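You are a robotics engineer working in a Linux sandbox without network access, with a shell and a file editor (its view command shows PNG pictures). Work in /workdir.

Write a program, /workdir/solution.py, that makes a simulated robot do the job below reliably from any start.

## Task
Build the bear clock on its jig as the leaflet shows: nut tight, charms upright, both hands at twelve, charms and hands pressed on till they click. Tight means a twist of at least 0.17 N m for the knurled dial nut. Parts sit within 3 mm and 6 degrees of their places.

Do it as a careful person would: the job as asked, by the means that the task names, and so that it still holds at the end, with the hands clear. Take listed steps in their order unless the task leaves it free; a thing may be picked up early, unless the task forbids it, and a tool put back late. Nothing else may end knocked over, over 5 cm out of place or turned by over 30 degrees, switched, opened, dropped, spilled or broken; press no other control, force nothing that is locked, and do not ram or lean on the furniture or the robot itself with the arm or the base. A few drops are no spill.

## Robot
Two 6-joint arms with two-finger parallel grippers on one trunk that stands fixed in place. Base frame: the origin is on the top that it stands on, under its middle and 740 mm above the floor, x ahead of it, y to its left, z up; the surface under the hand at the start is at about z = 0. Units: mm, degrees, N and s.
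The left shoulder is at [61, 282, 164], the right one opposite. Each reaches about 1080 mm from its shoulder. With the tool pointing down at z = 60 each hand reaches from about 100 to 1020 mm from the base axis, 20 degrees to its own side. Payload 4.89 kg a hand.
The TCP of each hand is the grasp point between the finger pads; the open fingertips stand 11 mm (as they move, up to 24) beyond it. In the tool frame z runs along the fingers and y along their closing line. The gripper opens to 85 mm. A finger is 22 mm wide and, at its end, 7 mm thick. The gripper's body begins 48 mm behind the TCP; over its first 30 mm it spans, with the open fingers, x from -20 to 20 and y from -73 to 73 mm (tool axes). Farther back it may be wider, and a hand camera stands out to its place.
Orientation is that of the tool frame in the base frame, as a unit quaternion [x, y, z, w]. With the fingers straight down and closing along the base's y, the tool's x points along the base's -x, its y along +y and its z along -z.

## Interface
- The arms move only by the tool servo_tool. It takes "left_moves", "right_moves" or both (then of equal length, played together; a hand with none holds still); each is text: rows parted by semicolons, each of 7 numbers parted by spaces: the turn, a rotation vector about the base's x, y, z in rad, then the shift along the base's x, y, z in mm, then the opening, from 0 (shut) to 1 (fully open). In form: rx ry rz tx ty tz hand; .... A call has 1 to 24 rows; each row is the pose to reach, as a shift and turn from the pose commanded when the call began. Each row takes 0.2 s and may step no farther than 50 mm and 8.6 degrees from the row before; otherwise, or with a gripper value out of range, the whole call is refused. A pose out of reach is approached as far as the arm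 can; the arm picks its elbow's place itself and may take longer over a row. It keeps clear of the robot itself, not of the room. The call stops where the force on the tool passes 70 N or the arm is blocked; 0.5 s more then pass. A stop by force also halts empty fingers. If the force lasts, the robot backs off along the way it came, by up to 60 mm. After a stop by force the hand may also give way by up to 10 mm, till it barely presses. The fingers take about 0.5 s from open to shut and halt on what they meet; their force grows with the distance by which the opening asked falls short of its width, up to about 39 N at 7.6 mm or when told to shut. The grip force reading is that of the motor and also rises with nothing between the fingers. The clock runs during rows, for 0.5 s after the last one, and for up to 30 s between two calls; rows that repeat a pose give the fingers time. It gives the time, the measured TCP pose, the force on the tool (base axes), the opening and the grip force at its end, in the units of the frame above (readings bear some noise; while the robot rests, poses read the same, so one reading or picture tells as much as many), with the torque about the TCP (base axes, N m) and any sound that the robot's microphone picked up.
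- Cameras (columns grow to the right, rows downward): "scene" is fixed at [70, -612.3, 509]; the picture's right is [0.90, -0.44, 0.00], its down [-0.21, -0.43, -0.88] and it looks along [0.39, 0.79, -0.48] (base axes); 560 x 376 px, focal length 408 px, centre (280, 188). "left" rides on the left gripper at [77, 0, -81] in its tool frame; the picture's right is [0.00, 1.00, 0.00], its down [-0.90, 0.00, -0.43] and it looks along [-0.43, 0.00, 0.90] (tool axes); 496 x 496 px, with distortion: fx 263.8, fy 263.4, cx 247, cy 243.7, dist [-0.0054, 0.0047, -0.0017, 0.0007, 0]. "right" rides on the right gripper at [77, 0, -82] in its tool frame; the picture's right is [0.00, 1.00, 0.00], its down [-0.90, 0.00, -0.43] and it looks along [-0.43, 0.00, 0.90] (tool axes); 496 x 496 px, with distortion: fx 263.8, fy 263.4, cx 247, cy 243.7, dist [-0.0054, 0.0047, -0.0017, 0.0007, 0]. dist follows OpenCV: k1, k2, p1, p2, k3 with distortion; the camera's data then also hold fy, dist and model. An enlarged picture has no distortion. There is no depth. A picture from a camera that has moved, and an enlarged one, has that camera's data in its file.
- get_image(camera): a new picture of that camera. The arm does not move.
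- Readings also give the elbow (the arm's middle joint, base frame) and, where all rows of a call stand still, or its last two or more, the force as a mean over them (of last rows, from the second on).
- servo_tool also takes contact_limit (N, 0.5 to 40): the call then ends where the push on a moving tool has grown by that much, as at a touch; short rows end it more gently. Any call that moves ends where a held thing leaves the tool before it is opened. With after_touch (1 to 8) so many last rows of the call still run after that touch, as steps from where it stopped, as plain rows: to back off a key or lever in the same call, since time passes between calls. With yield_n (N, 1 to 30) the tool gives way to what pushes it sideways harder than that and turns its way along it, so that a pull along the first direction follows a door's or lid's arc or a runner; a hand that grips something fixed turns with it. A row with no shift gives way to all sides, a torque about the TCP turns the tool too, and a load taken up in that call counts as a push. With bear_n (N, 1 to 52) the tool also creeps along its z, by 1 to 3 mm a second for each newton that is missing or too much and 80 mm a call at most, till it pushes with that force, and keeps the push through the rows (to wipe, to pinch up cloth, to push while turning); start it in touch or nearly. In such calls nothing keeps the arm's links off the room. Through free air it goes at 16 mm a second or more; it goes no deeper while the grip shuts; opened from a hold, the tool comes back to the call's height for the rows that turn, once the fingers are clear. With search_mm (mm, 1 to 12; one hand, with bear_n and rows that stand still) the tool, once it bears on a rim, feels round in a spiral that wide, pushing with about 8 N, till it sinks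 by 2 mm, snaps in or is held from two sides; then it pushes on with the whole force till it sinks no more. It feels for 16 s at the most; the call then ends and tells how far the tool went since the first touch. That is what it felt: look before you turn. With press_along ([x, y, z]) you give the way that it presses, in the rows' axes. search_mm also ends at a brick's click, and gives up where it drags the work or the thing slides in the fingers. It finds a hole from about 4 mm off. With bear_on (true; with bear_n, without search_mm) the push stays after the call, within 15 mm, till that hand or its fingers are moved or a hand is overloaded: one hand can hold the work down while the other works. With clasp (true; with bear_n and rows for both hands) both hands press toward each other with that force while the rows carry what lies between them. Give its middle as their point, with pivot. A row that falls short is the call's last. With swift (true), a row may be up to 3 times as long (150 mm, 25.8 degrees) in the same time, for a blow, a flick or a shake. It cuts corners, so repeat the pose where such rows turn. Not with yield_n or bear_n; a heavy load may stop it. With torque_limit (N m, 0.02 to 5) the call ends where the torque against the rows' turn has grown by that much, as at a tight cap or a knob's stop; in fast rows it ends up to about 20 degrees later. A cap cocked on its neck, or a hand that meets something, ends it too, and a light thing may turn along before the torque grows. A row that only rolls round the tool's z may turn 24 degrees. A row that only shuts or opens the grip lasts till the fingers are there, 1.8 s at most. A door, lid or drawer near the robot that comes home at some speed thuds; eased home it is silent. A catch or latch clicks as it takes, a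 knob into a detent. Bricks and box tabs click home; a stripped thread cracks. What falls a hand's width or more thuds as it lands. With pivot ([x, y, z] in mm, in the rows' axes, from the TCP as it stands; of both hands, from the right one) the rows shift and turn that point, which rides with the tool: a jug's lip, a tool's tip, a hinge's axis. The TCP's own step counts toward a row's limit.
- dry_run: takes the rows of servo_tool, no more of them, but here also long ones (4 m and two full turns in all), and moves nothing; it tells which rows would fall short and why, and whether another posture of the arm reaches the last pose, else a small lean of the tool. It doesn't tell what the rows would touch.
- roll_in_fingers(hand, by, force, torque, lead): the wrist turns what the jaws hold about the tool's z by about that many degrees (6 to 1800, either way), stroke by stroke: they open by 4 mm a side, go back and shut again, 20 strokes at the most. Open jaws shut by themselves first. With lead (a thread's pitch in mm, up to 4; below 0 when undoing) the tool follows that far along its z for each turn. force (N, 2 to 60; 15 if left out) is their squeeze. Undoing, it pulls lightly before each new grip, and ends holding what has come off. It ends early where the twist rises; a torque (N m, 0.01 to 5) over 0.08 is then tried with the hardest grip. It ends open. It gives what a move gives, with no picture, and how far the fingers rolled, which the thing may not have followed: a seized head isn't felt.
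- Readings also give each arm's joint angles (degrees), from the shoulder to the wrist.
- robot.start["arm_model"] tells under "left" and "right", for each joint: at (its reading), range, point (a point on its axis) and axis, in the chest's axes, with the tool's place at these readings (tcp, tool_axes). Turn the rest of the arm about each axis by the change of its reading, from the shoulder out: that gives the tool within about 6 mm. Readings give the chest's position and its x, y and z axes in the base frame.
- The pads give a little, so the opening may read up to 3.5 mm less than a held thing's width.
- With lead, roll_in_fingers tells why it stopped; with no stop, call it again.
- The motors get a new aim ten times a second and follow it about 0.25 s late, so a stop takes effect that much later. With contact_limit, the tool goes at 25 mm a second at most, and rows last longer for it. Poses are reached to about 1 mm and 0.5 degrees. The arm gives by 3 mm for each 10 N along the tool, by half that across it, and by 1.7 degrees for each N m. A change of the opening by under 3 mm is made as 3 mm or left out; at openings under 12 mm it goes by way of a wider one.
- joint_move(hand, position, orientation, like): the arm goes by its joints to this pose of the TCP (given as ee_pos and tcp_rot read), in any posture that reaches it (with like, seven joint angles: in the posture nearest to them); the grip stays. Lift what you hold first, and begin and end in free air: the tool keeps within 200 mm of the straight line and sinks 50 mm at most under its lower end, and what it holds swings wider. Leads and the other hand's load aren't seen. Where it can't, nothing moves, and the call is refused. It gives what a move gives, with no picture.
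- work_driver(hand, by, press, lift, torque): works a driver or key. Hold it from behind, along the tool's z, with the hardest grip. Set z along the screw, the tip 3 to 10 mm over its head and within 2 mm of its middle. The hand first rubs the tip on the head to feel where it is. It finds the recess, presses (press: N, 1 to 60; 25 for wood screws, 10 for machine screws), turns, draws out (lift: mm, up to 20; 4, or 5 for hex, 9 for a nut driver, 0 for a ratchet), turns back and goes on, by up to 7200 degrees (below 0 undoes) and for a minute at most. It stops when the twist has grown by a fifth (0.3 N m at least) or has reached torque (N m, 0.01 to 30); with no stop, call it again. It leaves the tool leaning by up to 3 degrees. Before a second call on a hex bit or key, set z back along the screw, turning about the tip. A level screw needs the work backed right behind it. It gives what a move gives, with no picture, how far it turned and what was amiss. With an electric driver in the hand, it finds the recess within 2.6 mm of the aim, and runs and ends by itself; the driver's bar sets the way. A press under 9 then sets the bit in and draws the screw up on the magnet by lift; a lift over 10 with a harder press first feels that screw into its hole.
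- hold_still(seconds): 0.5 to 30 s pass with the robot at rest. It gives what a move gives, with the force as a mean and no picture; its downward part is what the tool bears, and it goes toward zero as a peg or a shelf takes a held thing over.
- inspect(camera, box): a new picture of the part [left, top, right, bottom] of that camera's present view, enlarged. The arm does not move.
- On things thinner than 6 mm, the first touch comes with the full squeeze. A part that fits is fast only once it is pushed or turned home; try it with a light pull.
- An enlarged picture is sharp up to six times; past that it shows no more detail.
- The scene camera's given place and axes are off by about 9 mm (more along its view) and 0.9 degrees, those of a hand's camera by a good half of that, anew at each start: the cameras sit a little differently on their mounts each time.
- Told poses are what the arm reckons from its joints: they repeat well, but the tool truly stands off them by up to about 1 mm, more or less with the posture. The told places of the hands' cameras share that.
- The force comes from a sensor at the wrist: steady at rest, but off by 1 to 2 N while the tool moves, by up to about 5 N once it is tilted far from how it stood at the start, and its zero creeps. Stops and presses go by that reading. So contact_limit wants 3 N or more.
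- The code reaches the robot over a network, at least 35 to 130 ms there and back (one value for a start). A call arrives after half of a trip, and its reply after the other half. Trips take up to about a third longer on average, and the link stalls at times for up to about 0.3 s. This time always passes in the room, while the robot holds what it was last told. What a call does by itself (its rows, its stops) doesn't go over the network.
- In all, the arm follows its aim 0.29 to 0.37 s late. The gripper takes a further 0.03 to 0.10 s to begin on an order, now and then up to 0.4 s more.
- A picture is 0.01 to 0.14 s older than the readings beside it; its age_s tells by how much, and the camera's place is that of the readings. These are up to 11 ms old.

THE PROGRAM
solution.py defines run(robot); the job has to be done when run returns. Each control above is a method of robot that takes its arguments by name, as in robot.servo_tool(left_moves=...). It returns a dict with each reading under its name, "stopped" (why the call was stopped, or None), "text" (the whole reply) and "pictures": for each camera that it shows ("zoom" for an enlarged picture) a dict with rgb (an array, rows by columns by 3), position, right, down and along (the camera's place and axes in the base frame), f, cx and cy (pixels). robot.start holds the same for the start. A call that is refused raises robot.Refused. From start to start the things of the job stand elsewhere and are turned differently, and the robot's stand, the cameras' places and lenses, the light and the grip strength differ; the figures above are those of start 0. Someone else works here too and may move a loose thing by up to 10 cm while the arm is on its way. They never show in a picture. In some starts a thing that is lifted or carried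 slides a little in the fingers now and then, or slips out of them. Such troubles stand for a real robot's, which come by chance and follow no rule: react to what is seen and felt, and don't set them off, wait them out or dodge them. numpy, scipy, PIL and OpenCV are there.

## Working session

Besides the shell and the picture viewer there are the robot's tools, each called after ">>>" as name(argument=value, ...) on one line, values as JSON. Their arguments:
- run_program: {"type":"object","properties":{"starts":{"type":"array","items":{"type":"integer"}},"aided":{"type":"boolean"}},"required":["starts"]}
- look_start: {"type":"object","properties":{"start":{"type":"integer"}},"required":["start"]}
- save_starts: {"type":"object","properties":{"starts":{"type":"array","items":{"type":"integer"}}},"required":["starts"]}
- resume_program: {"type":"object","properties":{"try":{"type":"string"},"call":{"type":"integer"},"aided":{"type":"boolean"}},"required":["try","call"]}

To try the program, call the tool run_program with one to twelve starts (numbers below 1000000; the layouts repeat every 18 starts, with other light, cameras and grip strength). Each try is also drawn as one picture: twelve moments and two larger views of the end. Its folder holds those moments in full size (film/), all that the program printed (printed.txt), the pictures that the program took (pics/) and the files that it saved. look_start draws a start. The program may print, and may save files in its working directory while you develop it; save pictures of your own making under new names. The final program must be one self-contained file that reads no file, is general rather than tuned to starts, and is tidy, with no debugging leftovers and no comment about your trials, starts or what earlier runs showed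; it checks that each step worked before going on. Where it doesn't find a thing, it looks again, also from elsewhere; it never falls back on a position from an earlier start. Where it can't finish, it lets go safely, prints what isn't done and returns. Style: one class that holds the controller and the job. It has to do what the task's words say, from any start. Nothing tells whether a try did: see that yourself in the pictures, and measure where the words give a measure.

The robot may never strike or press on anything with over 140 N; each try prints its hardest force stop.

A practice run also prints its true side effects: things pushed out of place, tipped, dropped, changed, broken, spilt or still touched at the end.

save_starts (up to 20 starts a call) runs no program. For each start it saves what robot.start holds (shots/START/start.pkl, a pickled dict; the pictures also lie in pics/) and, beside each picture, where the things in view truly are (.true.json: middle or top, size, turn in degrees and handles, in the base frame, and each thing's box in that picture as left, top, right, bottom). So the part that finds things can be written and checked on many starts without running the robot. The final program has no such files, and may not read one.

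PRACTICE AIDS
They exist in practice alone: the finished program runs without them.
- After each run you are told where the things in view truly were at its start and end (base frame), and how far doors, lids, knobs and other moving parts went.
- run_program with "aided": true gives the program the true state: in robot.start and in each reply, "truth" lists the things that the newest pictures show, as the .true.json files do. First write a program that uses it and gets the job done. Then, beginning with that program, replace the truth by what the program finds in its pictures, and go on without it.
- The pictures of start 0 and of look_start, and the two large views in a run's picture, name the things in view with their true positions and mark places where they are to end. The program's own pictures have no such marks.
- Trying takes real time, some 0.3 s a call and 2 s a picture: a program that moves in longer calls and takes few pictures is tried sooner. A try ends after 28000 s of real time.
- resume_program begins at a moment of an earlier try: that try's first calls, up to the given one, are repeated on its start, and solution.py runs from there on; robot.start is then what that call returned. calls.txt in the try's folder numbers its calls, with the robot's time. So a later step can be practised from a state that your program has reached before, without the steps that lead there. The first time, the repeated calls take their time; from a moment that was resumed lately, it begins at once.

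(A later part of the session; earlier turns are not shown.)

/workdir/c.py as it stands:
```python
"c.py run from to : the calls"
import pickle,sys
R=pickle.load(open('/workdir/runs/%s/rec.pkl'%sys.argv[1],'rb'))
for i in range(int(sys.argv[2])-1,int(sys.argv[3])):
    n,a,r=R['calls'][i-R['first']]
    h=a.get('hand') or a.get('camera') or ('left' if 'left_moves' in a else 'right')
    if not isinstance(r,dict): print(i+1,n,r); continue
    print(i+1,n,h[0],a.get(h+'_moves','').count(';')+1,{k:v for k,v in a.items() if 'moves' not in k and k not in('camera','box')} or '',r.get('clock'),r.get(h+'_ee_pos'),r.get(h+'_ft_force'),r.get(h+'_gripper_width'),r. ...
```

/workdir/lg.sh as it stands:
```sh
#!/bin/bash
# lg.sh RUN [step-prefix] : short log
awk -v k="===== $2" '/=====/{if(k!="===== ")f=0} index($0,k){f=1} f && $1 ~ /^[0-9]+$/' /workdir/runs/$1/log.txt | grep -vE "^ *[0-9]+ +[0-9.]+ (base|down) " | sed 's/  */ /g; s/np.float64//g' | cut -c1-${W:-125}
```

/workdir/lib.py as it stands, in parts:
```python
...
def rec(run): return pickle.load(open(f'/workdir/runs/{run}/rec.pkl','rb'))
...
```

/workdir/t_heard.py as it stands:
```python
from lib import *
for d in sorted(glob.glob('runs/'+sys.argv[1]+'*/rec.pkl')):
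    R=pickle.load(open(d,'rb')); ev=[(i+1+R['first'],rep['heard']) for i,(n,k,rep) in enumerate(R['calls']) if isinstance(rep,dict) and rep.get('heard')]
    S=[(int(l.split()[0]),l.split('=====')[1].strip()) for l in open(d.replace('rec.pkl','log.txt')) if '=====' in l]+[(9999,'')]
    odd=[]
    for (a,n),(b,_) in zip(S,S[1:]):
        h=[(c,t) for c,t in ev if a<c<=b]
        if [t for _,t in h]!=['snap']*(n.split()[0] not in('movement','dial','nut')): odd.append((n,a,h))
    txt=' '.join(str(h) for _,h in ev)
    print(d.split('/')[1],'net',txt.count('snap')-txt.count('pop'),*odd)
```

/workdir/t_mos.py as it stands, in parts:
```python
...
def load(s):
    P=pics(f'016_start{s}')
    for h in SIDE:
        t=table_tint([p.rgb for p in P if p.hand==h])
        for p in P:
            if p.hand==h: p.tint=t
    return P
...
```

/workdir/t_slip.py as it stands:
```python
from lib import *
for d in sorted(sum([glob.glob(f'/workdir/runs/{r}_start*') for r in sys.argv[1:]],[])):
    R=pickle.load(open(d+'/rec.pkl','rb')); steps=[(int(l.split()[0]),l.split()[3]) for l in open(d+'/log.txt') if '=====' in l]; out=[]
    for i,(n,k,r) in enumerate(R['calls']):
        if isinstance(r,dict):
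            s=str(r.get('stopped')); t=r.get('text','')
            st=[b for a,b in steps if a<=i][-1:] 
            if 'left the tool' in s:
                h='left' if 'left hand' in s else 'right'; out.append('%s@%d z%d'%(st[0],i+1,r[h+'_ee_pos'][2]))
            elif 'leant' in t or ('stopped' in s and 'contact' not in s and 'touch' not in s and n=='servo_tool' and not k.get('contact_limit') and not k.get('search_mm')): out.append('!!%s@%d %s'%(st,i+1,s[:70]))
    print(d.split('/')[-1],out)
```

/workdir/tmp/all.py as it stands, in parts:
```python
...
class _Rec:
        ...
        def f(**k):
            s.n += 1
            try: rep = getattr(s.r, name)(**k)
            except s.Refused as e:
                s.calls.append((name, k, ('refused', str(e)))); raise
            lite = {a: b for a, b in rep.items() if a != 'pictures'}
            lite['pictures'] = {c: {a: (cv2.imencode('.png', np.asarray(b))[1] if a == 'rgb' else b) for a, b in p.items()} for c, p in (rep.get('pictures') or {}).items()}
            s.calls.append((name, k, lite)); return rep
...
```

>>> run_program(starts=[162,163,164,166,167,168,169,170,171,172,173,183])

```text
start 162: the program ran to its end; ended at 1298 s after 748 calls; force stops 0; side effects: none; picture: runs/059_start162/film.png
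truly, at the start (base frame, mm): clock movement middle [503.0, 72.0, 27.0], turned -174.0 degrees; knurled dial nut middle [498.0, -44.0, 5.0], turned 157.0 degrees; pegged bear middle [317.0, 94.0, 10.0], turned 116.0 degrees; pegged bear middle [265.0, 8.0, 16.0], turned -95.0 degrees; pegged bear middle [255.0, -47.0, 16.0], turned -107.0 degrees; pegged bear middle [245.0, -102.0, 16.0], turned -94.0 degrees; pegged heart middle [546.0, 238.0, 9.0], turned 2.0 degrees; pegged heart middle [508.0, 159.0, 9.0], turned 92.0 degrees; pegged star middle [274.0, -219.0, 9.0], turned -91.0 degrees; pegged star middle [436.0, 261.0, 9.0], turned 62.0 degrees; pegged star middle [324.0, -203.0, 9.0], turned -162.0 degrees; hour hand middle [641.0, -64.0, 5.0], turned -159.0 degrees; minute hand middle [469.0, -145.0, 6.0], turned -171.0 degrees; leaflet middle [700.0, 284.0, 133.0], turned -91.0 degrees; thumb nut middle [435.0, -280.0, 7.0], turned -90.0 degrees; thumb nut middle [375.0, -280.0, 7.0], turned -90.0 degrees
truly, at the end (base frame, mm): clock movement middle [316.0, 260.0, 73.0], turned -89.0 degrees; bear dial middle [308.0, 259.0, 67.0], turned -89.0 degrees; knurled dial nut middle [305.0, 260.0, 76.0], turned 47.0 degrees; pegged bear middle [392.0, 262.0, 73.0], turned -88.0 degrees; pegged bear middle [304.0, 345.0, 73.0], turned -88.0 degrees; pegged bear middle [220.0, 257.0, 73.0], turned -89.0 degrees; pegged bear middle [308.0, 173.0, 73.0], turned -89.0 degrees; pegged heart middle [345.0, 335.0, 73.0], turned -88.0 degrees; pegged heart middle [263.0, 184.0, 73.0], turned -88.0 degrees; pegged heart middle [229.0, 300.0, 73.0], turned -88.0 degrees; pegged heart middle [380.0, 218.0, 73.0], turned -91.0 degrees; pegged star middle [377.0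, 303.0, 73.0], turned 128.0 degrees; pegged star middle [351.0, 186.0, 73.0], turned -90.0 degrees; pegged star middle [233.0, 215.0, 73.0], turned -88.0 degrees; pegged star middle [259.0, 334.0, 73.0], turned 55.0 degrees; hour hand middle [326.0, 260.0, 87.0], turned -88.0 degrees
The clock is built.
done 17 clock 1297.7
cpu 63 s

start 163: the program ran to its end; ended at 1263 s after 729 calls; force stops 0; side effects: none; picture: runs/059_start163/film.png
truly, at the start (base frame, mm): clock movement middle [576.0, -38.0, 27.0], turned -69.0 degrees; bear dial middle [269.0, 533.0, 65.0], turned -85.0 degrees; knurled dial nut middle [460.0, 188.0, 5.0], turned 64.0 degrees; pegged bear middle [298.0, 128.0, 9.0], turned -156.0 degrees; pegged bear middle [230.0, 13.0, 16.0], turned -85.0 degrees; pegged bear middle [230.0, -43.0, 16.0], turned -97.0 degrees; pegged bear middle [230.0, -99.0, 16.0], turned -84.0 degrees; pegged heart middle [552.0, 273.0, 9.0], turned -31.0 degrees; pegged heart middle [75.0, 112.0, 9.0], turned 131.0 degrees; pegged heart middle [159.0, -27.0, 9.0], turned -61.0 degrees; pegged heart middle [118.0, 27.0, 9.0], turned 173.0 degrees; pegged star middle [292.0, -186.0, 9.0], turned 87.0 degrees; pegged star middle [340.0, -213.0, 9.0], turned 97.0 degrees; pegged star middle [488.0, 270.0, 9.0], turned -9.0 degrees; pegged star middle [427.0, 135.0, 9.0], turned -115.0 degrees; hour hand middle [476.0, 27.0, 5.0], turned 43.0 degrees
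truly, at the end (base frame, mm): clock movement middle [316.0, 260.0, 73.0], turned -89.0 degrees; bear dial middle [308.0, 260.0, 67.0], turned -88.0 degrees; knurled dial nut middle [305.0, 260.0, 76.0], turned -45.0 degrees; pegged bear middle [392.0, 262.0, 73.0], turned -88.0 degrees; pegged bear middle [304.0, 346.0, 73.0], turned -88.0 degrees; pegged bear middle [309.0, 174.0, 73.0], turned -89.0 degrees; pegged heart middle [380.0, 219.0, 73.0], turned -88.0 degrees; pegged heart middle [345.0, 335.0, 73.0], turned -87.0 degrees; pegged heart middle [229.0, 301.0, 73.0], turned -91.0 degrees; pegged heart middle [263.0, 184.0, 73.0], turned -89.0 degrees; pegged star middle [260.0, 335.0, 73.0], turned -16.0 degrees; pegged star middle [379.0, 306.0, 73.0], turned -17.0 degrees; pegged star middle [232.0, 213.0, 73.0], turned -161.0 degrees; pegged star middle [349.0, 185.0, 73.0], turned 128.0 degrees; hour hand middle [326.0, 260.0, 87.0], turned -89.0 degrees; minute hand middle [335.0, 261.0, 99.0], turned -87.0 degrees
The clock is built.
done 17 clock 1263.2
cpu 62 s

start 164: the program ran to its end; ended at 1371 s after 779 calls; force stops 0; side effects: none; picture: runs/059_start164/film.png
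truly, at the start (base frame, mm): clock movement middle [440.0, 178.0, 27.0], turned 161.0 degrees; bear dial middle [340.0, 636.0, 65.0], turned -106.0 degrees; knurled dial nut middle [529.0, 44.0, 5.0], turned -115.0 degrees; pegged bear middle [284.0, 206.0, 10.0], turned -86.0 degrees; pegged bear middle [230.0, 113.0, 16.0], turned -85.0 degrees; pegged bear middle [230.0, 57.0, 16.0], turned -97.0 degrees; pegged bear middle [251.0, -76.0, 9.0], turned 1.0 degrees; pegged heart middle [262.0, 513.0, 9.0], turned 84.0 degrees; pegged heart middle [452.0, 283.0, 9.0], turned -77.0 degrees; pegged heart middle [541.0, -42.0, 9.0], turned 8.0 degrees; pegged heart middle [526.0, 97.0, 9.0], turned -2.0 degrees; pegged star middle [177.0, 254.0, 9.0], turned -95.0 degrees; pegged star middle [120.0, 118.0, 9.0], turned 90.0 degrees; pegged star middle [459.0, 91.0, 9.0], turned -9.0 degrees; pegged star middle [563.0, 158.0, 9.0], turned 2.0 degrees; hour hand middle [463.0, 29.0, 5.0], turned -69.0 degrees
truly, at the end (base frame, mm): clock movement middle [316.0, 360.0, 73.0], turned -91.0 degrees; bear dial middle [308.0, 360.0, 67.0], turned -90.0 degrees; knurled dial nut middle [305.0, 360.0, 76.0], turned 132.0 degrees; pegged bear middle [392.0, 361.0, 73.0], turned -90.0 degrees; pegged bear middle [220.0, 360.0, 73.0], turned -90.0 degrees; pegged bear middle [306.0, 446.0, 73.0], turned -91.0 degrees; pegged bear middle [306.0, 274.0, 73.0], turned -90.0 degrees; pegged heart middle [379.0, 318.0, 73.0], turned -90.0 degrees; pegged heart middle [261.0, 285.0, 73.0], turned -87.0 degrees; pegged heart middle [347.0, 435.0, 73.0], turned -90.0 degrees; pegged heart middle [229.0, 403.0, 73.0], turned -89.0 degrees; pegged star middle [347.0, 287.0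, 73.0], turned 54.0 degrees; pegged star middle [262.0, 436.0, 73.0], turned -17.0 degrees; pegged star middle [231.0, 316.0, 73.0], turned -162.0 degrees; pegged star middle [380.0, 402.0, 73.0], turned -161.0 degrees; hour hand middle [326.0, 360.0, 87.0], turned -90.0 degrees
The clock is built.
done 17 clock 1371.2
cpu 67 s

start 166: the program ran to its end; ended at 1439 s after 868 calls; force stops 0; side effects: none; picture: runs/059_start166/film.png
truly, at the start (base frame, mm): clock movement middle [537.0, 124.0, 27.0], turned 107.0 degrees; bear dial middle [232.0, 639.0, 65.0], turned -90.0 degrees; knurled dial nut middle [424.0, 83.0, 5.0], turned 0.0 degrees; pegged bear middle [77.0, 179.0, 9.0], turned -16.0 degrees; pegged bear middle [133.0, 198.0, 9.0], turned -60.0 degrees; pegged bear middle [230.0, 57.0, 16.0], turned -97.0 degrees; pegged bear middle [108.0, 11.0, 9.0], turned -104.0 degrees; pegged heart middle [65.0, 70.0, 9.0], turned 157.0 degrees; pegged heart middle [316.0, 211.0, 9.0], turned -4.0 degrees; pegged heart middle [125.0, 84.0, 9.0], turned 138.0 degrees; pegged heart middle [234.0, -86.0, 9.0], turned 43.0 degrees; pegged star middle [454.0, 162.0, 9.0], turned -88.0 degrees; pegged star middle [495.0, 247.0, 9.0], turned 132.0 degrees; pegged star middle [261.0, 208.0, 10.0], turned -147.0 degrees; hour hand middle [441.0, 41.0, 5.0], turned -80.0 degrees; minute hand middle [444.0, -89.0, 6.0], turned -32.0 degrees
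truly, at the end (base frame, mm): clock movement middle [316.0, 360.0, 73.0], turned -90.0 degrees; bear dial middle [308.0, 360.0, 67.0], turned -90.0 degrees; knurled dial nut middle [305.0, 360.0, 76.0], turned -109.0 degrees; pegged bear middle [307.0, 274.0, 73.0], turned -90.0 degrees; pegged bear middle [393.0, 360.0, 73.0], turned -90.0 degrees; pegged bear middle [221.0, 360.0, 73.0], turned -90.0 degrees; pegged bear middle [307.0, 446.0, 73.0], turned -90.0 degrees; pegged heart middle [230.0, 403.0, 73.0], turned -90.0 degrees; pegged heart middle [379.0, 317.0, 73.0], turned -89.0 degrees; pegged heart middle [262.0, 286.0, 73.0], turned -91.0 degrees; pegged heart middle [348.0, 435.0, 73.0], turned -90.0 degrees; pegged star middle [261.0, 434.0, 73.0], turned 127.0 degrees; pegged star middle [380.0, 405.0, 73.0], turned -15.0 degrees; pegged star middle [349.0, 284.0, 73.0], turned -162.0 degrees; pegged star middle [232.0, 317.0, 73.0], turned -90.0 degrees; hour hand middle [326.0, 360.0, 87.0], turned -90.0 degrees
The clock is built.
done 17 clock 1438.6
cpu 71 s

start 167: the program ran to its end; ended at 1364 s after 775 calls; force stops 0; side effects: none; picture: runs/059_start167/film.png
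truly, at the start (base frame, mm): clock movement middle [476.0, 118.0, 27.0], turned 98.0 degrees; bear dial middle [382.0, 505.0, 65.0], turned -89.0 degrees; knurled dial nut middle [399.0, 107.0, 5.0], turned 174.0 degrees; pegged bear middle [141.0, 95.0, 9.0], turned 94.0 degrees; pegged bear middle [89.0, 50.0, 9.0], turned 56.0 degrees; pegged bear middle [180.0, 7.0, 16.0], turned -97.0 degrees; pegged bear middle [101.0, -66.0, 9.0], turned 74.0 degrees; pegged heart middle [274.0, -150.0, 9.0], turned 94.0 degrees; pegged heart middle [381.0, 250.0, 8.0], turned 22.0 degrees; pegged heart middle [406.0, 190.0, 9.0], turned -177.0 degrees; pegged heart middle [374.0, 60.0, 9.0], turned -3.0 degrees; pegged star middle [227.0, 490.0, 9.0], turned 73.0 degrees; pegged star middle [396.0, 370.0, 9.0], turned 11.0 degrees; pegged star middle [59.0, 232.0, 9.0], turned -22.0 degrees; hour hand middle [378.0, -22.0, 5.0], turned -81.0 degrees; minute hand middle [547.0, -61.0, 6.0], turned -142.0 degrees
truly, at the end (base frame, mm): clock movement middle [266.0, 310.0, 73.0], turned -89.0 degrees; bear dial middle [258.0, 310.0, 67.0], turned -89.0 degrees; knurled dial nut middle [255.0, 310.0, 76.0], turned 83.0 degrees; pegged bear middle [342.0, 312.0, 73.0], turned -87.0 degrees; pegged bear middle [258.0, 224.0, 73.0], turned -88.0 degrees; pegged bear middle [171.0, 308.0, 73.0], turned -88.0 degrees; pegged bear middle [255.0, 396.0, 73.0], turned -88.0 degrees; pegged heart middle [296.0, 385.0, 73.0], turned -88.0 degrees; pegged heart middle [330.0, 269.0, 73.0], turned -90.0 degrees; pegged heart middle [213.0, 235.0, 73.0], turned -88.0 degrees; pegged heart middle [179.0, 351.0, 73.0], turned -89.0 degrees; pegged star middle [299.0, 236.0, 73.0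], turned 127.0 degrees; pegged star middle [182.0, 267.0, 73.0], turned -17.0 degrees; pegged star middle [327.0, 356.0, 73.0], turned 55.0 degrees; pegged star middle [211.0, 382.0, 73.0], turned -161.0 degrees; hour hand middle [276.0, 311.0, 87.0], turned -88.0 degrees
The clock is built.
done 17 clock 1363.6
cpu 85 s

start 168: the program ran to its end; ended at 1377 s after 797 calls; force stops 0; side effects: none; picture: runs/059_start168/film.png
truly, at the start (base frame, mm): clock movement middle [449.0, 711.0, 27.0], turned -132.0 degrees; bear dial middle [320.0, 1053.0, 65.0], turned -80.0 degrees; knurled dial nut middle [425.0, 622.0, 5.0], turned -57.0 degrees; pegged bear middle [156.0, 676.0, 9.0], turned 30.0 degrees; pegged bear middle [193.0, 404.0, 9.0], turned -73.0 degrees; pegged heart middle [534.0, 485.0, 9.0], turned -2.0 degrees; pegged heart middle [414.0, 525.0, 9.0], turned 158.0 degrees; pegged heart middle [481.0, 439.0, 9.0], turned 150.0 degrees; pegged heart middle [281.0, 337.0, 9.0], turned -79.0 degrees; pegged star middle [432.0, 834.0, 9.0], turned -108.0 degrees; pegged star middle [429.0, 341.0, 9.0], turned -53.0 degrees; pegged star middle [354.0, 561.0, 9.0], turned -65.0 degrees; pegged star middle [368.0, 656.0, 9.0], turned 94.0 degrees; hour hand middle [507.0, 527.0, 5.0], turned -77.0 degrees; minute hand middle [412.0, 454.0, 6.0], turned 177.0 degrees; wooden block middle [322.0, 1053.0, 30.0], turned -80.0 degrees
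truly, at the end (base frame, mm): clock movement middle [266.0, 810.0, 73.0], turned -90.0 degrees; bear dial middle [258.0, 810.0, 67.0], turned -90.0 degrees; knurled dial nut middle [255.0, 810.0, 76.0], turned -165.0 degrees; pegged bear middle [342.0, 810.0, 73.0], turned -90.0 degrees; pegged bear middle [256.0, 724.0, 73.0], turned -91.0 degrees; pegged bear middle [256.0, 896.0, 73.0], turned -89.0 degrees; pegged heart middle [211.0, 735.0, 73.0], turned -88.0 degrees; pegged heart middle [329.0, 767.0, 73.0], turned -89.0 degrees; pegged heart middle [180.0, 852.0, 73.0], turned -89.0 degrees; pegged heart middle [297.0, 884.0, 73.0], turned -90.0 degrees; pegged star middle [297.0, 734.0, 73.0], turned 125.0 degrees; pegged star middle [330.0, 851.0, 73.0], turned -161.0 degrees; pegged star middle [212.0, 883.0, 73.0], turned -162.0 degrees; pegged star middle [181.0, 768.0, 73.0], turned -19.0 degrees; hour hand middle [276.0, 810.0, 87.0], turned -90.0 degrees; minute hand middle [285.0, 811.0, 99.0], turned -89.0 degrees
The clock is built.
done 17 clock 1377.0
cpu 62 s

start 169: the program ran to its end; ended at 1567 s after 905 calls; force stops 0; side effects: none; picture: runs/059_start169/film.png
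truly, at the start (base frame, mm): clock movement middle [270.0, 241.0, 27.0], turned -91.0 degrees; bear dial middle [149.0, 1027.0, 65.0], turned -65.0 degrees; knurled dial nut middle [411.0, 532.0, 5.0], turned 64.0 degrees; pegged bear middle [83.0, 670.0, 9.0], turned -35.0 degrees; pegged bear middle [180.0, 407.0, 16.0], turned -97.0 degrees; pegged bear middle [180.0, 351.0, 16.0], turned -84.0 degrees; pegged heart middle [169.0, 275.0, 9.0], turned 20.0 degrees; pegged heart middle [487.0, 475.0, 9.0], turned -86.0 degrees; pegged star middle [459.0, 426.0, 8.0], turned -27.0 degrees; pegged star middle [351.0, 545.0, 9.0], turned -159.0 degrees; pegged star middle [438.0, 679.0, 9.0], turned 80.0 degrees; pegged star middle [433.0, 622.0, 9.0], turned -102.0 degrees; hour hand middle [470.0, 417.0, 5.0], turned -48.0 degrees; leaflet middle [649.0, -160.0, 133.0], turned -90.0 degrees; wooden block middle [150.0, 1028.0, 30.0], turned -65.0 degrees; crank middle [363.0, -341.0, 10.0], turned 0.0 degrees
truly, at the end (base frame, mm): bear dial middle [257.0, 710.0, 67.0], turned -89.0 degrees; knurled dial nut middle [254.0, 710.0, 76.0], turned -51.0 degrees; pegged bear middle [341.0, 712.0, 73.0], turned -89.0 degrees; pegged bear middle [257.0, 624.0, 73.0], turned -89.0 degrees; pegged bear middle [254.0, 796.0, 73.0], turned -89.0 degrees; pegged heart middle [329.0, 669.0, 73.0], turned -88.0 degrees; pegged heart middle [295.0, 786.0, 73.0], turned -87.0 degrees; pegged heart middle [178.0, 752.0, 73.0], turned -87.0 degrees; pegged heart middle [212.0, 635.0, 73.0], turned -87.0 degrees; pegged star middle [328.0, 753.0, 73.0], turned -159.0 degrees; pegged star middle [297.0, 638.0, 73.0], turned 55.0 degrees; pegged star middle [181.0, 667.0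, 73.0], turned -17.0 degrees; pegged star middle [209.0, 783.0, 73.0], turned 127.0 degrees; hour hand middle [275.0, 711.0, 87.0], turned -89.0 degrees; minute hand middle [285.0, 711.0, 99.0], turned -88.0 degrees
The clock is built.
done 17 clock 1567.3
cpu 81 s

start 170: the program ran to its end; ended at 1450 s after 827 calls; force stops 0; side effects: none; picture: runs/059_start170/film.png
truly, at the start (base frame, mm): clock movement middle [450.0, 169.0, 27.0], turned -87.0 degrees; bear dial middle [277.0, 615.0, 46.0], turned -83.0 degrees; knurled dial nut middle [476.0, 82.0, 5.0], turned -106.0 degrees; pegged bear middle [170.0, 197.0, 9.0], turned -14.0 degrees; pegged bear middle [113.0, 176.0, 9.0], turned 142.0 degrees; pegged bear middle [153.0, -24.0, 9.0], turned -13.0 degrees; pegged heart middle [302.0, 237.0, 8.0], turned 37.0 degrees; pegged heart middle [435.0, 329.0, 9.0], turned 2.0 degrees; pegged heart middle [86.0, -42.0, 9.0], turned -85.0 degrees; pegged heart middle [421.0, 78.0, 9.0], turned -19.0 degrees; pegged star middle [540.0, 139.0, 9.0], turned 94.0 degrees; pegged star middle [537.0, 33.0, 9.0], turned 122.0 degrees; pegged star middle [500.0, 312.0, 9.0], turned -151.0 degrees; pegged star middle [359.0, 217.0, 9.0], turned 47.0 degrees; hour hand middle [451.0, 23.0, 5.0], turned -79.0 degrees; minute hand middle [392.0, -71.0, 6.0], turned -66.0 degrees
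truly, at the end (base frame, mm): clock movement middle [316.0, 360.0, 73.0], turned -89.0 degrees; bear dial middle [308.0, 360.0, 67.0], turned -87.0 degrees; knurled dial nut middle [305.0, 360.0, 76.0], turned 144.0 degrees; pegged bear middle [392.0, 364.0, 73.0], turned -87.0 degrees; pegged bear middle [310.0, 274.0, 73.0], turned -87.0 degrees; pegged bear middle [221.0, 356.0, 73.0], turned -87.0 degrees; pegged bear middle [302.0, 446.0, 73.0], turned -88.0 degrees; pegged heart middle [381.0, 320.0, 73.0], turned -87.0 degrees; pegged heart middle [344.0, 436.0, 73.0], turned -86.0 degrees; pegged heart middle [228.0, 399.0, 73.0], turned -86.0 degrees; pegged star middle [259.0, 434.0, 73.0], turned -15.0 degrees; pegged star middle [378.0, 408.0, 73.0], turned -15.0 degrees; pegged star middle [231.0, 314.0, 73.0], turned 57.0 degrees; pegged star middle [353.0, 287.0, 73.0], turned -87.0 degrees; hour hand middle [326.0, 361.0, 87.0], turned -88.0 degrees; minute hand middle [336.0, 362.0, 99.0], turned -87.0 degrees
The clock is built.
done 17 clock 1449.5
cpu 103 s

start 171: the program ran to its end; ended at 1354 s after 775 calls; force stops 0; side effects: none; picture: runs/059_start171/film.png
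truly, at the start (base frame, mm): clock movement middle [508.0, 372.0, 27.0], turned -9.0 degrees; bear dial middle [245.0, 607.0, 65.0], turned -78.0 degrees; knurled dial nut middle [409.0, 151.0, 5.0], turned 164.0 degrees; pegged bear middle [230.0, 169.0, 16.0], turned -90.0 degrees; pegged bear middle [97.0, 165.0, 9.0], turned 77.0 degrees; pegged bear middle [147.0, 101.0, 9.0], turned 3.0 degrees; pegged bear middle [89.0, -8.0, 9.0], turned -20.0 degrees; pegged heart middle [601.0, 102.0, 9.0], turned 177.0 degrees; pegged heart middle [273.0, -99.0, 9.0], turned 83.0 degrees; pegged heart middle [509.0, 244.0, 9.0], turned -32.0 degrees; pegged heart middle [512.0, 164.0, 9.0], turned -174.0 degrees; pegged star middle [132.0, -103.0, 9.0], turned -58.0 degrees; pegged star middle [454.0, 282.0, 9.0], turned 132.0 degrees; pegged star middle [506.0, 76.0, 9.0], turned -147.0 degrees; pegged star middle [151.0, 195.0, 9.0], turned -120.0 degrees; hour hand middle [432.0, 93.0, 5.0], turned 57.0 degrees
truly, at the end (base frame, mm): clock movement middle [316.0, 360.0, 73.0], turned -89.0 degrees; bear dial middle [308.0, 360.0, 67.0], turned -88.0 degrees; knurled dial nut middle [305.0, 360.0, 76.0], turned 63.0 degrees; pegged bear middle [220.0, 357.0, 73.0], turned -88.0 degrees; pegged bear middle [392.0, 363.0, 73.0], turned -88.0 degrees; pegged bear middle [309.0, 274.0, 73.0], turned -88.0 degrees; pegged bear middle [303.0, 446.0, 73.0], turned -87.0 degrees; pegged heart middle [345.0, 436.0, 73.0], turned -88.0 degrees; pegged heart middle [228.0, 401.0, 73.0], turned -88.0 degrees; pegged heart middle [380.0, 319.0, 73.0], turned -88.0 degrees; pegged heart middle [264.0, 284.0, 73.0], turned -88.0 degrees; pegged star middle [379.0, 404.0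, 73.0], turned -160.0 degrees; pegged star middle [352.0, 287.0, 73.0], turned -88.0 degrees; pegged star middle [258.0, 432.0, 73.0], turned 128.0 degrees; pegged star middle [231.0, 314.0, 73.0], turned 127.0 degrees; hour hand middle [326.0, 361.0, 87.0], turned -89.0 degrees
The clock is built.
done 17 clock 1354.4
cpu 66 s

start 172: the program ran to its end; ended at 1326 s after 744 calls; force stops 0; side effects: none; picture: runs/059_start172/film.png
truly, at the start (base frame, mm): clock movement middle [557.0, 55.0, 27.0], turned -30.0 degrees; bear dial middle [349.0, 692.0, 65.0], turned -119.0 degrees; knurled dial nut middle [424.0, 152.0, 5.0], turned -75.0 degrees; pegged bear middle [258.0, 215.0, 9.0], turned 94.0 degrees; pegged bear middle [49.0, 177.0, 9.0], turned -154.0 degrees; pegged bear middle [230.0, 57.0, 16.0], turned -97.0 degrees; pegged bear middle [207.0, -94.0, 9.0], turned 156.0 degrees; pegged heart middle [425.0, 351.0, 9.0], turned -161.0 degrees; pegged heart middle [204.0, 231.0, 9.0], turned -51.0 degrees; pegged heart middle [359.0, 226.0, 9.0], turned 138.0 degrees; pegged heart middle [154.0, 213.0, 9.0], turned -174.0 degrees; pegged star middle [490.0, 289.0, 9.0], turned 161.0 degrees; pegged star middle [154.0, 90.0, 9.0], turned 12.0 degrees; pegged star middle [491.0, 219.0, 9.0], turned 148.0 degrees; pegged star middle [475.0, 110.0, 9.0], turned 33.0 degrees; hour hand middle [440.0, 19.0, 5.0], turned 68.0 degrees
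truly, at the end (base frame, mm): bear dial middle [308.0, 360.0, 67.0], turned -90.0 degrees; knurled dial nut middle [305.0, 360.0, 76.0], turned 178.0 degrees; pegged bear middle [392.0, 359.0, 73.0], turned -91.0 degrees; pegged bear middle [306.0, 274.0, 73.0], turned -90.0 degrees; pegged bear middle [307.0, 446.0, 73.0], turned -90.0 degrees; pegged bear middle [220.0, 360.0, 73.0], turned -90.0 degrees; pegged heart middle [261.0, 286.0, 73.0], turned -90.0 degrees; pegged heart middle [378.0, 316.0, 73.0], turned -90.0 degrees; pegged heart middle [230.0, 403.0, 73.0], turned -90.0 degrees; pegged heart middle [347.0, 434.0, 73.0], turned -90.0 degrees; pegged star middle [346.0, 286.0, 73.0], turned 53.0 degrees; pegged star middle [381.0, 402.0, 73.0], turned -91.0 degrees; pegged star middle [229.0, 318.0, 73.0], turned 55.0 degrees; pegged star middle [264.0, 434.0, 73.0], turned -90.0 degrees; hour hand middle [326.0, 359.0, 87.0], turned -91.0 degrees; minute hand middle [335.0, 360.0, 99.0], turned -90.0 degrees
The clock is built.
done 17 clock 1326.2
cpu 65 s

start 173: the program ran to its end; ended at 1325 s after 776 calls; force stops 0; side effects: none; picture: runs/059_start173/film.png
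truly, at the start (base frame, mm): clock movement middle [517.0, 313.0, 27.0], turned -115.0 degrees; bear dial middle [391.0, 641.0, 65.0], turned -101.0 degrees; knurled dial nut middle [477.0, 93.0, 5.0], turned 119.0 degrees; pegged bear middle [310.0, 233.0, 10.0], turned -32.0 degrees; pegged bear middle [228.0, 171.0, 16.0], turned 35.0 degrees; pegged bear middle [118.0, 89.0, 9.0], turned -87.0 degrees; pegged heart middle [474.0, 143.0, 9.0], turned -100.0 degrees; pegged heart middle [83.0, 212.0, 9.0], turned -51.0 degrees; pegged heart middle [527.0, 45.0, 9.0], turned -1.0 degrees; pegged heart middle [285.0, 114.0, 16.0], turned 163.0 degrees; pegged star middle [433.0, 342.0, 9.0], turned 38.0 degrees; pegged star middle [418.0, 172.0, 9.0], turned 128.0 degrees; pegged star middle [174.0, -95.0, 9.0], turned 93.0 degrees; pegged star middle [405.0, 97.0, 9.0], turned 107.0 degrees; hour hand middle [462.0, 17.0, 5.0], turned -78.0 degrees; minute hand middle [341.0, -115.0, 6.0], turned -43.0 degrees
truly, at the end (base frame, mm): clock movement middle [316.0, 360.0, 73.0], turned -89.0 degrees; bear dial middle [308.0, 360.0, 67.0], turned -88.0 degrees; knurled dial nut middle [305.0, 360.0, 76.0], turned 0.0 degrees; pegged bear middle [392.0, 363.0, 73.0], turned -88.0 degrees; pegged bear middle [303.0, 446.0, 73.0], turned -88.0 degrees; pegged bear middle [310.0, 274.0, 73.0], turned -88.0 degrees; pegged bear middle [220.0, 357.0, 73.0], turned -88.0 degrees; pegged heart middle [264.0, 284.0, 73.0], turned -88.0 degrees; pegged heart middle [228.0, 400.0, 73.0], turned -87.0 degrees; pegged heart middle [345.0, 436.0, 73.0], turned -88.0 degrees; pegged heart middle [380.0, 320.0, 73.0], turned -87.0 degrees; pegged star middle [352.0, 287.0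, 73.0], turned -88.0 degrees; pegged star middle [233.0, 316.0, 73.0], turned -15.0 degrees; pegged star middle [379.0, 404.0, 73.0], turned -159.0 degrees; pegged star middle [260.0, 434.0, 73.0], turned -16.0 degrees; hour hand middle [326.0, 361.0, 87.0], turned -88.0 degrees
The clock is built.
done 17 clock 1325.5
cpu 64 s

start 183: the program ran to its end; ended at 1349 s after 776 calls; force stops 0; side effects: none; picture: runs/059_start183/film.png
truly, at the start (base frame, mm): clock movement middle [582.0, -278.0, 27.0], turned 148.0 degrees; bear dial middle [496.0, 447.0, 5.0], turned 141.0 degrees; knurled dial nut middle [433.0, -30.0, 5.0], turned -98.0 degrees; pegged bear middle [233.0, -104.0, 16.0], turned -84.0 degrees; pegged bear middle [235.0, -160.0, 16.0], turned -95.0 degrees; pegged bear middle [240.0, -253.0, 10.0], turned -4.0 degrees; pegged heart middle [426.0, 148.0, 8.0], turned 31.0 degrees; pegged heart middle [500.0, 217.0, 9.0], turned -42.0 degrees; pegged heart middle [322.0, -259.0, 9.0], turned -142.0 degrees; pegged star middle [469.0, 50.0, 9.0], turned -84.0 degrees; pegged star middle [555.0, -68.0, 9.0], turned -32.0 degrees; pegged star middle [265.0, -6.0, 8.0], turned 36.0 degrees; hour hand middle [490.0, -53.0, 5.0], turned 38.0 degrees; minute hand middle [618.0, -121.0, 6.0], turned -22.0 degrees; leaflet middle [686.0, 180.0, 133.0], turned -90.0 degrees; thumb nut middle [435.0, -380.0, 7.0], turned -90.0 degrees
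truly, at the end (base frame, mm): bear dial middle [308.0, 160.0, 67.0], turned -88.0 degrees; knurled dial nut middle [305.0, 160.0, 76.0], turned 149.0 degrees; pegged bear middle [392.0, 163.0, 73.0], turned -89.0 degrees; pegged bear middle [309.0, 74.0, 73.0], turned -87.0 degrees; pegged bear middle [221.0, 157.0, 73.0], turned -88.0 degrees; pegged bear middle [304.0, 246.0, 73.0], turned -88.0 degrees; pegged heart middle [229.0, 200.0, 73.0], turned -88.0 degrees; pegged heart middle [380.0, 119.0, 73.0], turned -88.0 degrees; pegged heart middle [264.0, 84.0, 73.0], turned -87.0 degrees; pegged heart middle [345.0, 236.0, 73.0], turned -88.0 degrees; pegged star middle [231.0, 113.0, 73.0], turned 128.0 degrees; pegged star middle [379.0, 204.0, 73.0], turned -160.0 degrees; pegged star middle [260.0, 234.0, 73.0], turned -16.0 degrees; pegged star middle [349.0, 86.0, 73.0], turned 129.0 degrees; hour hand middle [326.0, 161.0, 87.0], turned -87.0 degrees; minute hand middle [336.0, 161.0, 99.0], turned -88.0 degrees
The clock is built.
done 17 clock 1348.9
cpu 67 s
```

```bash
cd /workdir; python3 t_heard.py 059 | cut -c1-200; python3 t_slip.py 059; for d in runs/059_*; do echo -n "${d:14}: "; grep -oE "RECOVER [a-z]+|TURN HOME|PRESS ON|SEARCHED|SEAT BLOCKED|NO GRIP|NUDGE|MOVE FAILED|no route|DRY|WIGGLE|DIAL [A-Z]+|SECURE|set down|MAKE ROOM" $d/log.txt | sort | uniq -c | tr -s ' \n' ' '; echo; done; python3 - <<'E'
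import pickle,glob,numpy as np
for d in sorted(glob.glob('runs/059_*')):
    R=pickle.load(open(d+'/rec.pkl','rb')); F=[]
    for i,(n,a,r) in enumerate(R['calls']):
        if isinstance(r,dict) and 'left_ft_force' in r:
            F.append((round(max(np.linalg.norm(r[h+'_ft_force']) for h in('left','right'))),i+1,a.get('contact_limit')))
    print(d[-3:],sorted(F,key=lambda x:-x[0])[:3],[f for f in F if f[0]>12 and not f[2]][:4])
E
```

```text
059_start162 net 14
059_start163 net 14
059_start164 net 14
059_start166 net 14
059_start167 net 14
059_start168 net 14
059_start169 net 14
059_start170 net 14
059_start171 net 14
059_start172 net 14
059_start173 net 14
059_start183 net 14
059_start162 []
059_start163 []
059_start164 ['minute@772 z129']
059_start166 ['nut@205 z77']
059_start167 []
059_start168 ['minute@789 z129']
059_start169 ['hour@856 z118', 'minute@897 z130']
059_start170 []
059_start171 []
059_start172 []
059_start173 []
059_start183 []
162:  2 PRESS ON 2 SEARCHED 1 set down 
163:  4 PRESS ON 1 RECOVER nut 1 SEARCHED 
164:  2 MAKE ROOM 2 PRESS ON 3 set down 
166:  1 MAKE ROOM 2 PRESS ON 1 RECOVER heart 1 RECOVER nut 6 SEARCHED 5 set down 
167:  1 DIAL RETRY 1 MAKE ROOM 2 PRESS ON 3 WIGGLE 4 set down 
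168:  2 PRESS ON 2 SEARCHED 4 set down 
169:  3 DRY 3 PRESS ON 2 SEARCHED 7 set down 
170:  2 PRESS ON 1 SEARCHED 4 no route 4 set down 
171:  2 PRESS ON 1 RECOVER bear 3 SEARCHED 1 TURN HOME 2 set down 
172:  1 MAKE ROOM 2 PRESS ON 1 SEARCHED 3 set down 
173:  2 PRESS ON 3 SEARCHED 2 set down 
183:  2 PRESS ON 1 RECOVER heart 4 SEARCHED 3 set down 
162 [(32, 739, 38), (31, 697, 38), (5, 51, None)] []
163 [(36, 540, 38), (31, 678, 38), (31, 720, 38)] []
164 [(20, 401, 22), (20, 524, 22), (20, 674, 22)] []
166 [(27, 859, 38), (25, 818, 38), (20, 301, 22)] []
167 [(44, 689, 32), (30, 725, 38), (29, 766, 38)] []
168 [(36, 788, 38), (22, 245, 22), (6, 54, None)] []
169 [(38, 855, 38), (38, 896, 38), (28, 769, 32)] []
170 [(29, 818, 38), (28, 775, 38), (18, 722, 22)] []
171 [(28, 713, 38), (25, 766, 38), (21, 330, 22)] []
172 [(31, 735, 38), (27, 692, 38), (26, 595, 32)] []
173 [(30, 767, 38), (27, 725, 38), (21, 343, 22)] []
183 [(35, 767, 38), (21, 524, 22), (5, 659, None)] []
```

```bash
cd /workdir; W=150 ./lg.sh 059_start167 dial | tail -28; echo; W=150 ./lg.sh 059_start169 "hour hand" | tail -12; python3 c.py 059_start169 853 858 | cut -c1-190; grep -B2 -A1 SEARCHED runs/059_start166/log.txt | grep -v base | cut -c1-110 | head -24
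```

```text
 100 168.2 standoff 0.68 (228.4 489.2 0.0 yaw 72.7 tilt 0.0) [-0.75 0.9 0. ]
 103 172.7 shut 29.2 29.14
 106 175.4 held 0.8 0.8 [ 0.42 -0.08 -0.58] [ 0. -0. -0.46]
 108 184.0 set down [500. 48.89 0. ] short 0 lean 20.0 drop 0.0
 118 201.4 spindle 0.59 (0.5 -0.1 0.6 yaw 1.2 tilt 0.0)
 124 210.3 dial again 0.95 (379.1 503.8 69.9 yaw -89.1 tilt 0.1)
 124 210.3 dial grip left False 0 (79.5 90.6 0.5 yaw 48.8 tilt 25.0) seat turned 0
 129 215.8 dial standoff 0.99 (379.6 504.1 69.8 yaw -89.1 tilt 0.1)
 132 221.0 shut 53.6 54.0
 135 225.7 dial held 0.99 (379.0 504.6 144.0 yaw -88.9 tilt 2.4) (-0.4 -0.3 -6.0 yaw 0.1 tilt 2.4)
 138 231.1 dial held 0.98 (255.2 309.0 141.5 yaw -88.9 tilt 0.3) (0.1 -0.3 -0.5 yaw 0.1 tilt 0.3)
 142 235.9 dial held 0.99 (255.5 309.2 119.2 yaw -88.9 tilt 0.2) (-0.2 -0.0 -0.5 yaw -0.1 tilt 0.1)
 146 240.3 dial held 0.99 (255.1 308.9 119.7 yaw -88.9 tilt 0.2) (0.1 -0.0 0.0 yaw -0.0 tilt 0.2)
 150 246.4 dial held 0.99 (255.0 308.4 91.2 yaw -88.8 tilt 0.7) (0.1 -0.0 -0.4 yaw 0.1 tilt 0.3)
 154 252.9 dial held 0.98 (255.3 307.5 77.4 yaw -88.7 tilt 2.6) (0.4 -0.3 4.0 yaw 0.2 tilt 2.1)
 154 252.9 WIGGLE 1.0
 157 259.8 dial held 0.98 (255.1 308.1 75.8 yaw -88.5 tilt 2.4) (0.8 0.0 5.7 yaw 0.2 tilt 2.9)
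 157 259.8 WIGGLE 2.0
 160 266.7 dial held 0.98 (255.0 307.4 75.4 yaw -88.5 tilt 2.1) (0.6 -0.1 4.0 yaw 0.2 tilt 2.1)
 160 266.7 WIGGLE 3.0
 163 273.5 dial held 0.99 (254.9 308.0 74.2 yaw -88.5 tilt 1.5) (0.6 -0.1 2.8 yaw 0.3 tilt 1.5)
 163 273.5 DIAL RETRY
 166 278.8 dial held 0.99 (253.9 307.8 139.6 yaw -88.3 tilt 0.7) (0.8 -1.1 -1.0 yaw 0.4 tilt 0.7)
 170 283.6 dial held 0.99 (255.6 308.9 120.1 yaw -88.7 tilt 0.3) (0.1 1.0 -0.6 yaw -0.1 tilt 0.2)
 174 287.9 dial held 1.0 (254.4 309.5 119.1 yaw -88.8 tilt 0.2) (-0.5 -0.4 -0.3 yaw -0.0 tilt 0.1)
 178 294.1 dial held 1.0 (254.4 308.9 92.4 yaw -88.7 tilt 0.3) (-0.1 -0.3 -0.4 yaw 0.1 tilt 0.0)
 182 300.4 dial held 0.98 (255.3 308.3 73.7 yaw -89.0 tilt 0.9) (0.3 0.2 1.7 yaw -0.0 tilt 0.7)
 190 311.2 dial again 0.91 (255.1 308.5 72.1 yaw -89.1 tilt 0.1)

 819 1439.8 examined hour hand [497.56 694.52 11.33] 0 0.0 False
 826 1448.4 examined hour hand [468.07 417.91 10. ] 2 0.94 ('(452.9 403.5 1.4 yaw -48.2 tilt 0.0)', (1.4))
 826 1448.4 grip left True cost 3.79 dir 90 pitch 0.0 own 3.4
 831 1455.1 standoff 0.87 (453.4 404.2 0.0 yaw -48.1 tilt 0.0) [0.49 0.72 0. ]
 834 1459.4 shut 15.8 15.93
 838 1465.0 held 0.94 0.94 [-0.46 0.68 -0.58] [-0. 0. 1.2]
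 845 1475.4 pushed 7 [0.23 0.5 6.63] [] True
 846 1478.8 SEARCHED [ 0.43 0.6 -0.97] []
 852 1484.2 seated hour hand 0.71 (0.0 0.0 2.2 yaw 0.1 tilt 0.0)
 852 1484.2 PRESS ON
 855 1492.3 pushed 38 [-0.14 0.68 -0.73] ['snap'] False
 862 1498.4 seated hour hand 0.9 (-0.0 0.0 0.6 yaw 0.1 tilt 0.0)
853 servo_tool l 2  1486.0 [253.9, 711.1, 149.3] [0.3, -0.3, 0.0] 8.3  
854 servo_tool l 2  1487.1 [253.5, 711.5, 128.7] [0.1, -0.4, 0.9] 8.3  
855 servo_tool l 22 {'contact_limit': 38} 1492.3 [253.4, 712.1, 116.1] [-1.0, -6.3, 37.4] 10.1 snap 
856 servo_tool l 1  1493.3 [253.5, 711.4, 118.0] [-0.1, -0.1, 0.2] 8.3  stopped in row 1 (left hand): the held thing left the tool; the commanded pose is now the 
857 servo_tool l 2  1494.9 [253.5, 711.5, 118.1] [-0.1, -0.1, 0.1] 85.3  
858 servo_tool l 3  1496.2 [254.0, 710.9, 149.6] [0.0, -0.2, 0.2] 85.3  
  91  138.4 pushed 7 [-0.27  0.57  6.88] [] True
  92  145.4 SEARCHED [0.53 1.17 2.68] []
  96  148.8 held 0.56 0.59 [-0.67 -0.1   1.68] [ 0.31 -2.23  0.41]
 103  157.5 pushed 7 [-0.36 -0.03  6.93] [] True
 104  161.4 SEARCHED [-0.16  0.77  0.73] []
--
 478  860.7 pushed 22 [-0.26 -0.93  5.04] [] True
 479  869.5 SEARCHED [-0.56 -3.23 -1.16] ['snap']
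--
 781 1311.3 pushed 22 [-0.45  0.01  5.55] [] True
 782 1316.3 SEARCHED [ 1.05 -1.39 -1.25] ['snap']
--
 808 1351.2 pushed 7 [0.35 0.42 6.71] [] True
 809 1354.6 SEARCHED [ 0.45 -0.18 -0.69] []
--
 849 1407.2 pushed 7 [-0.12  0.4   5.65] [] True
 850 1410.9 SEARCHED [-1.32  0.7   0.15] []
```

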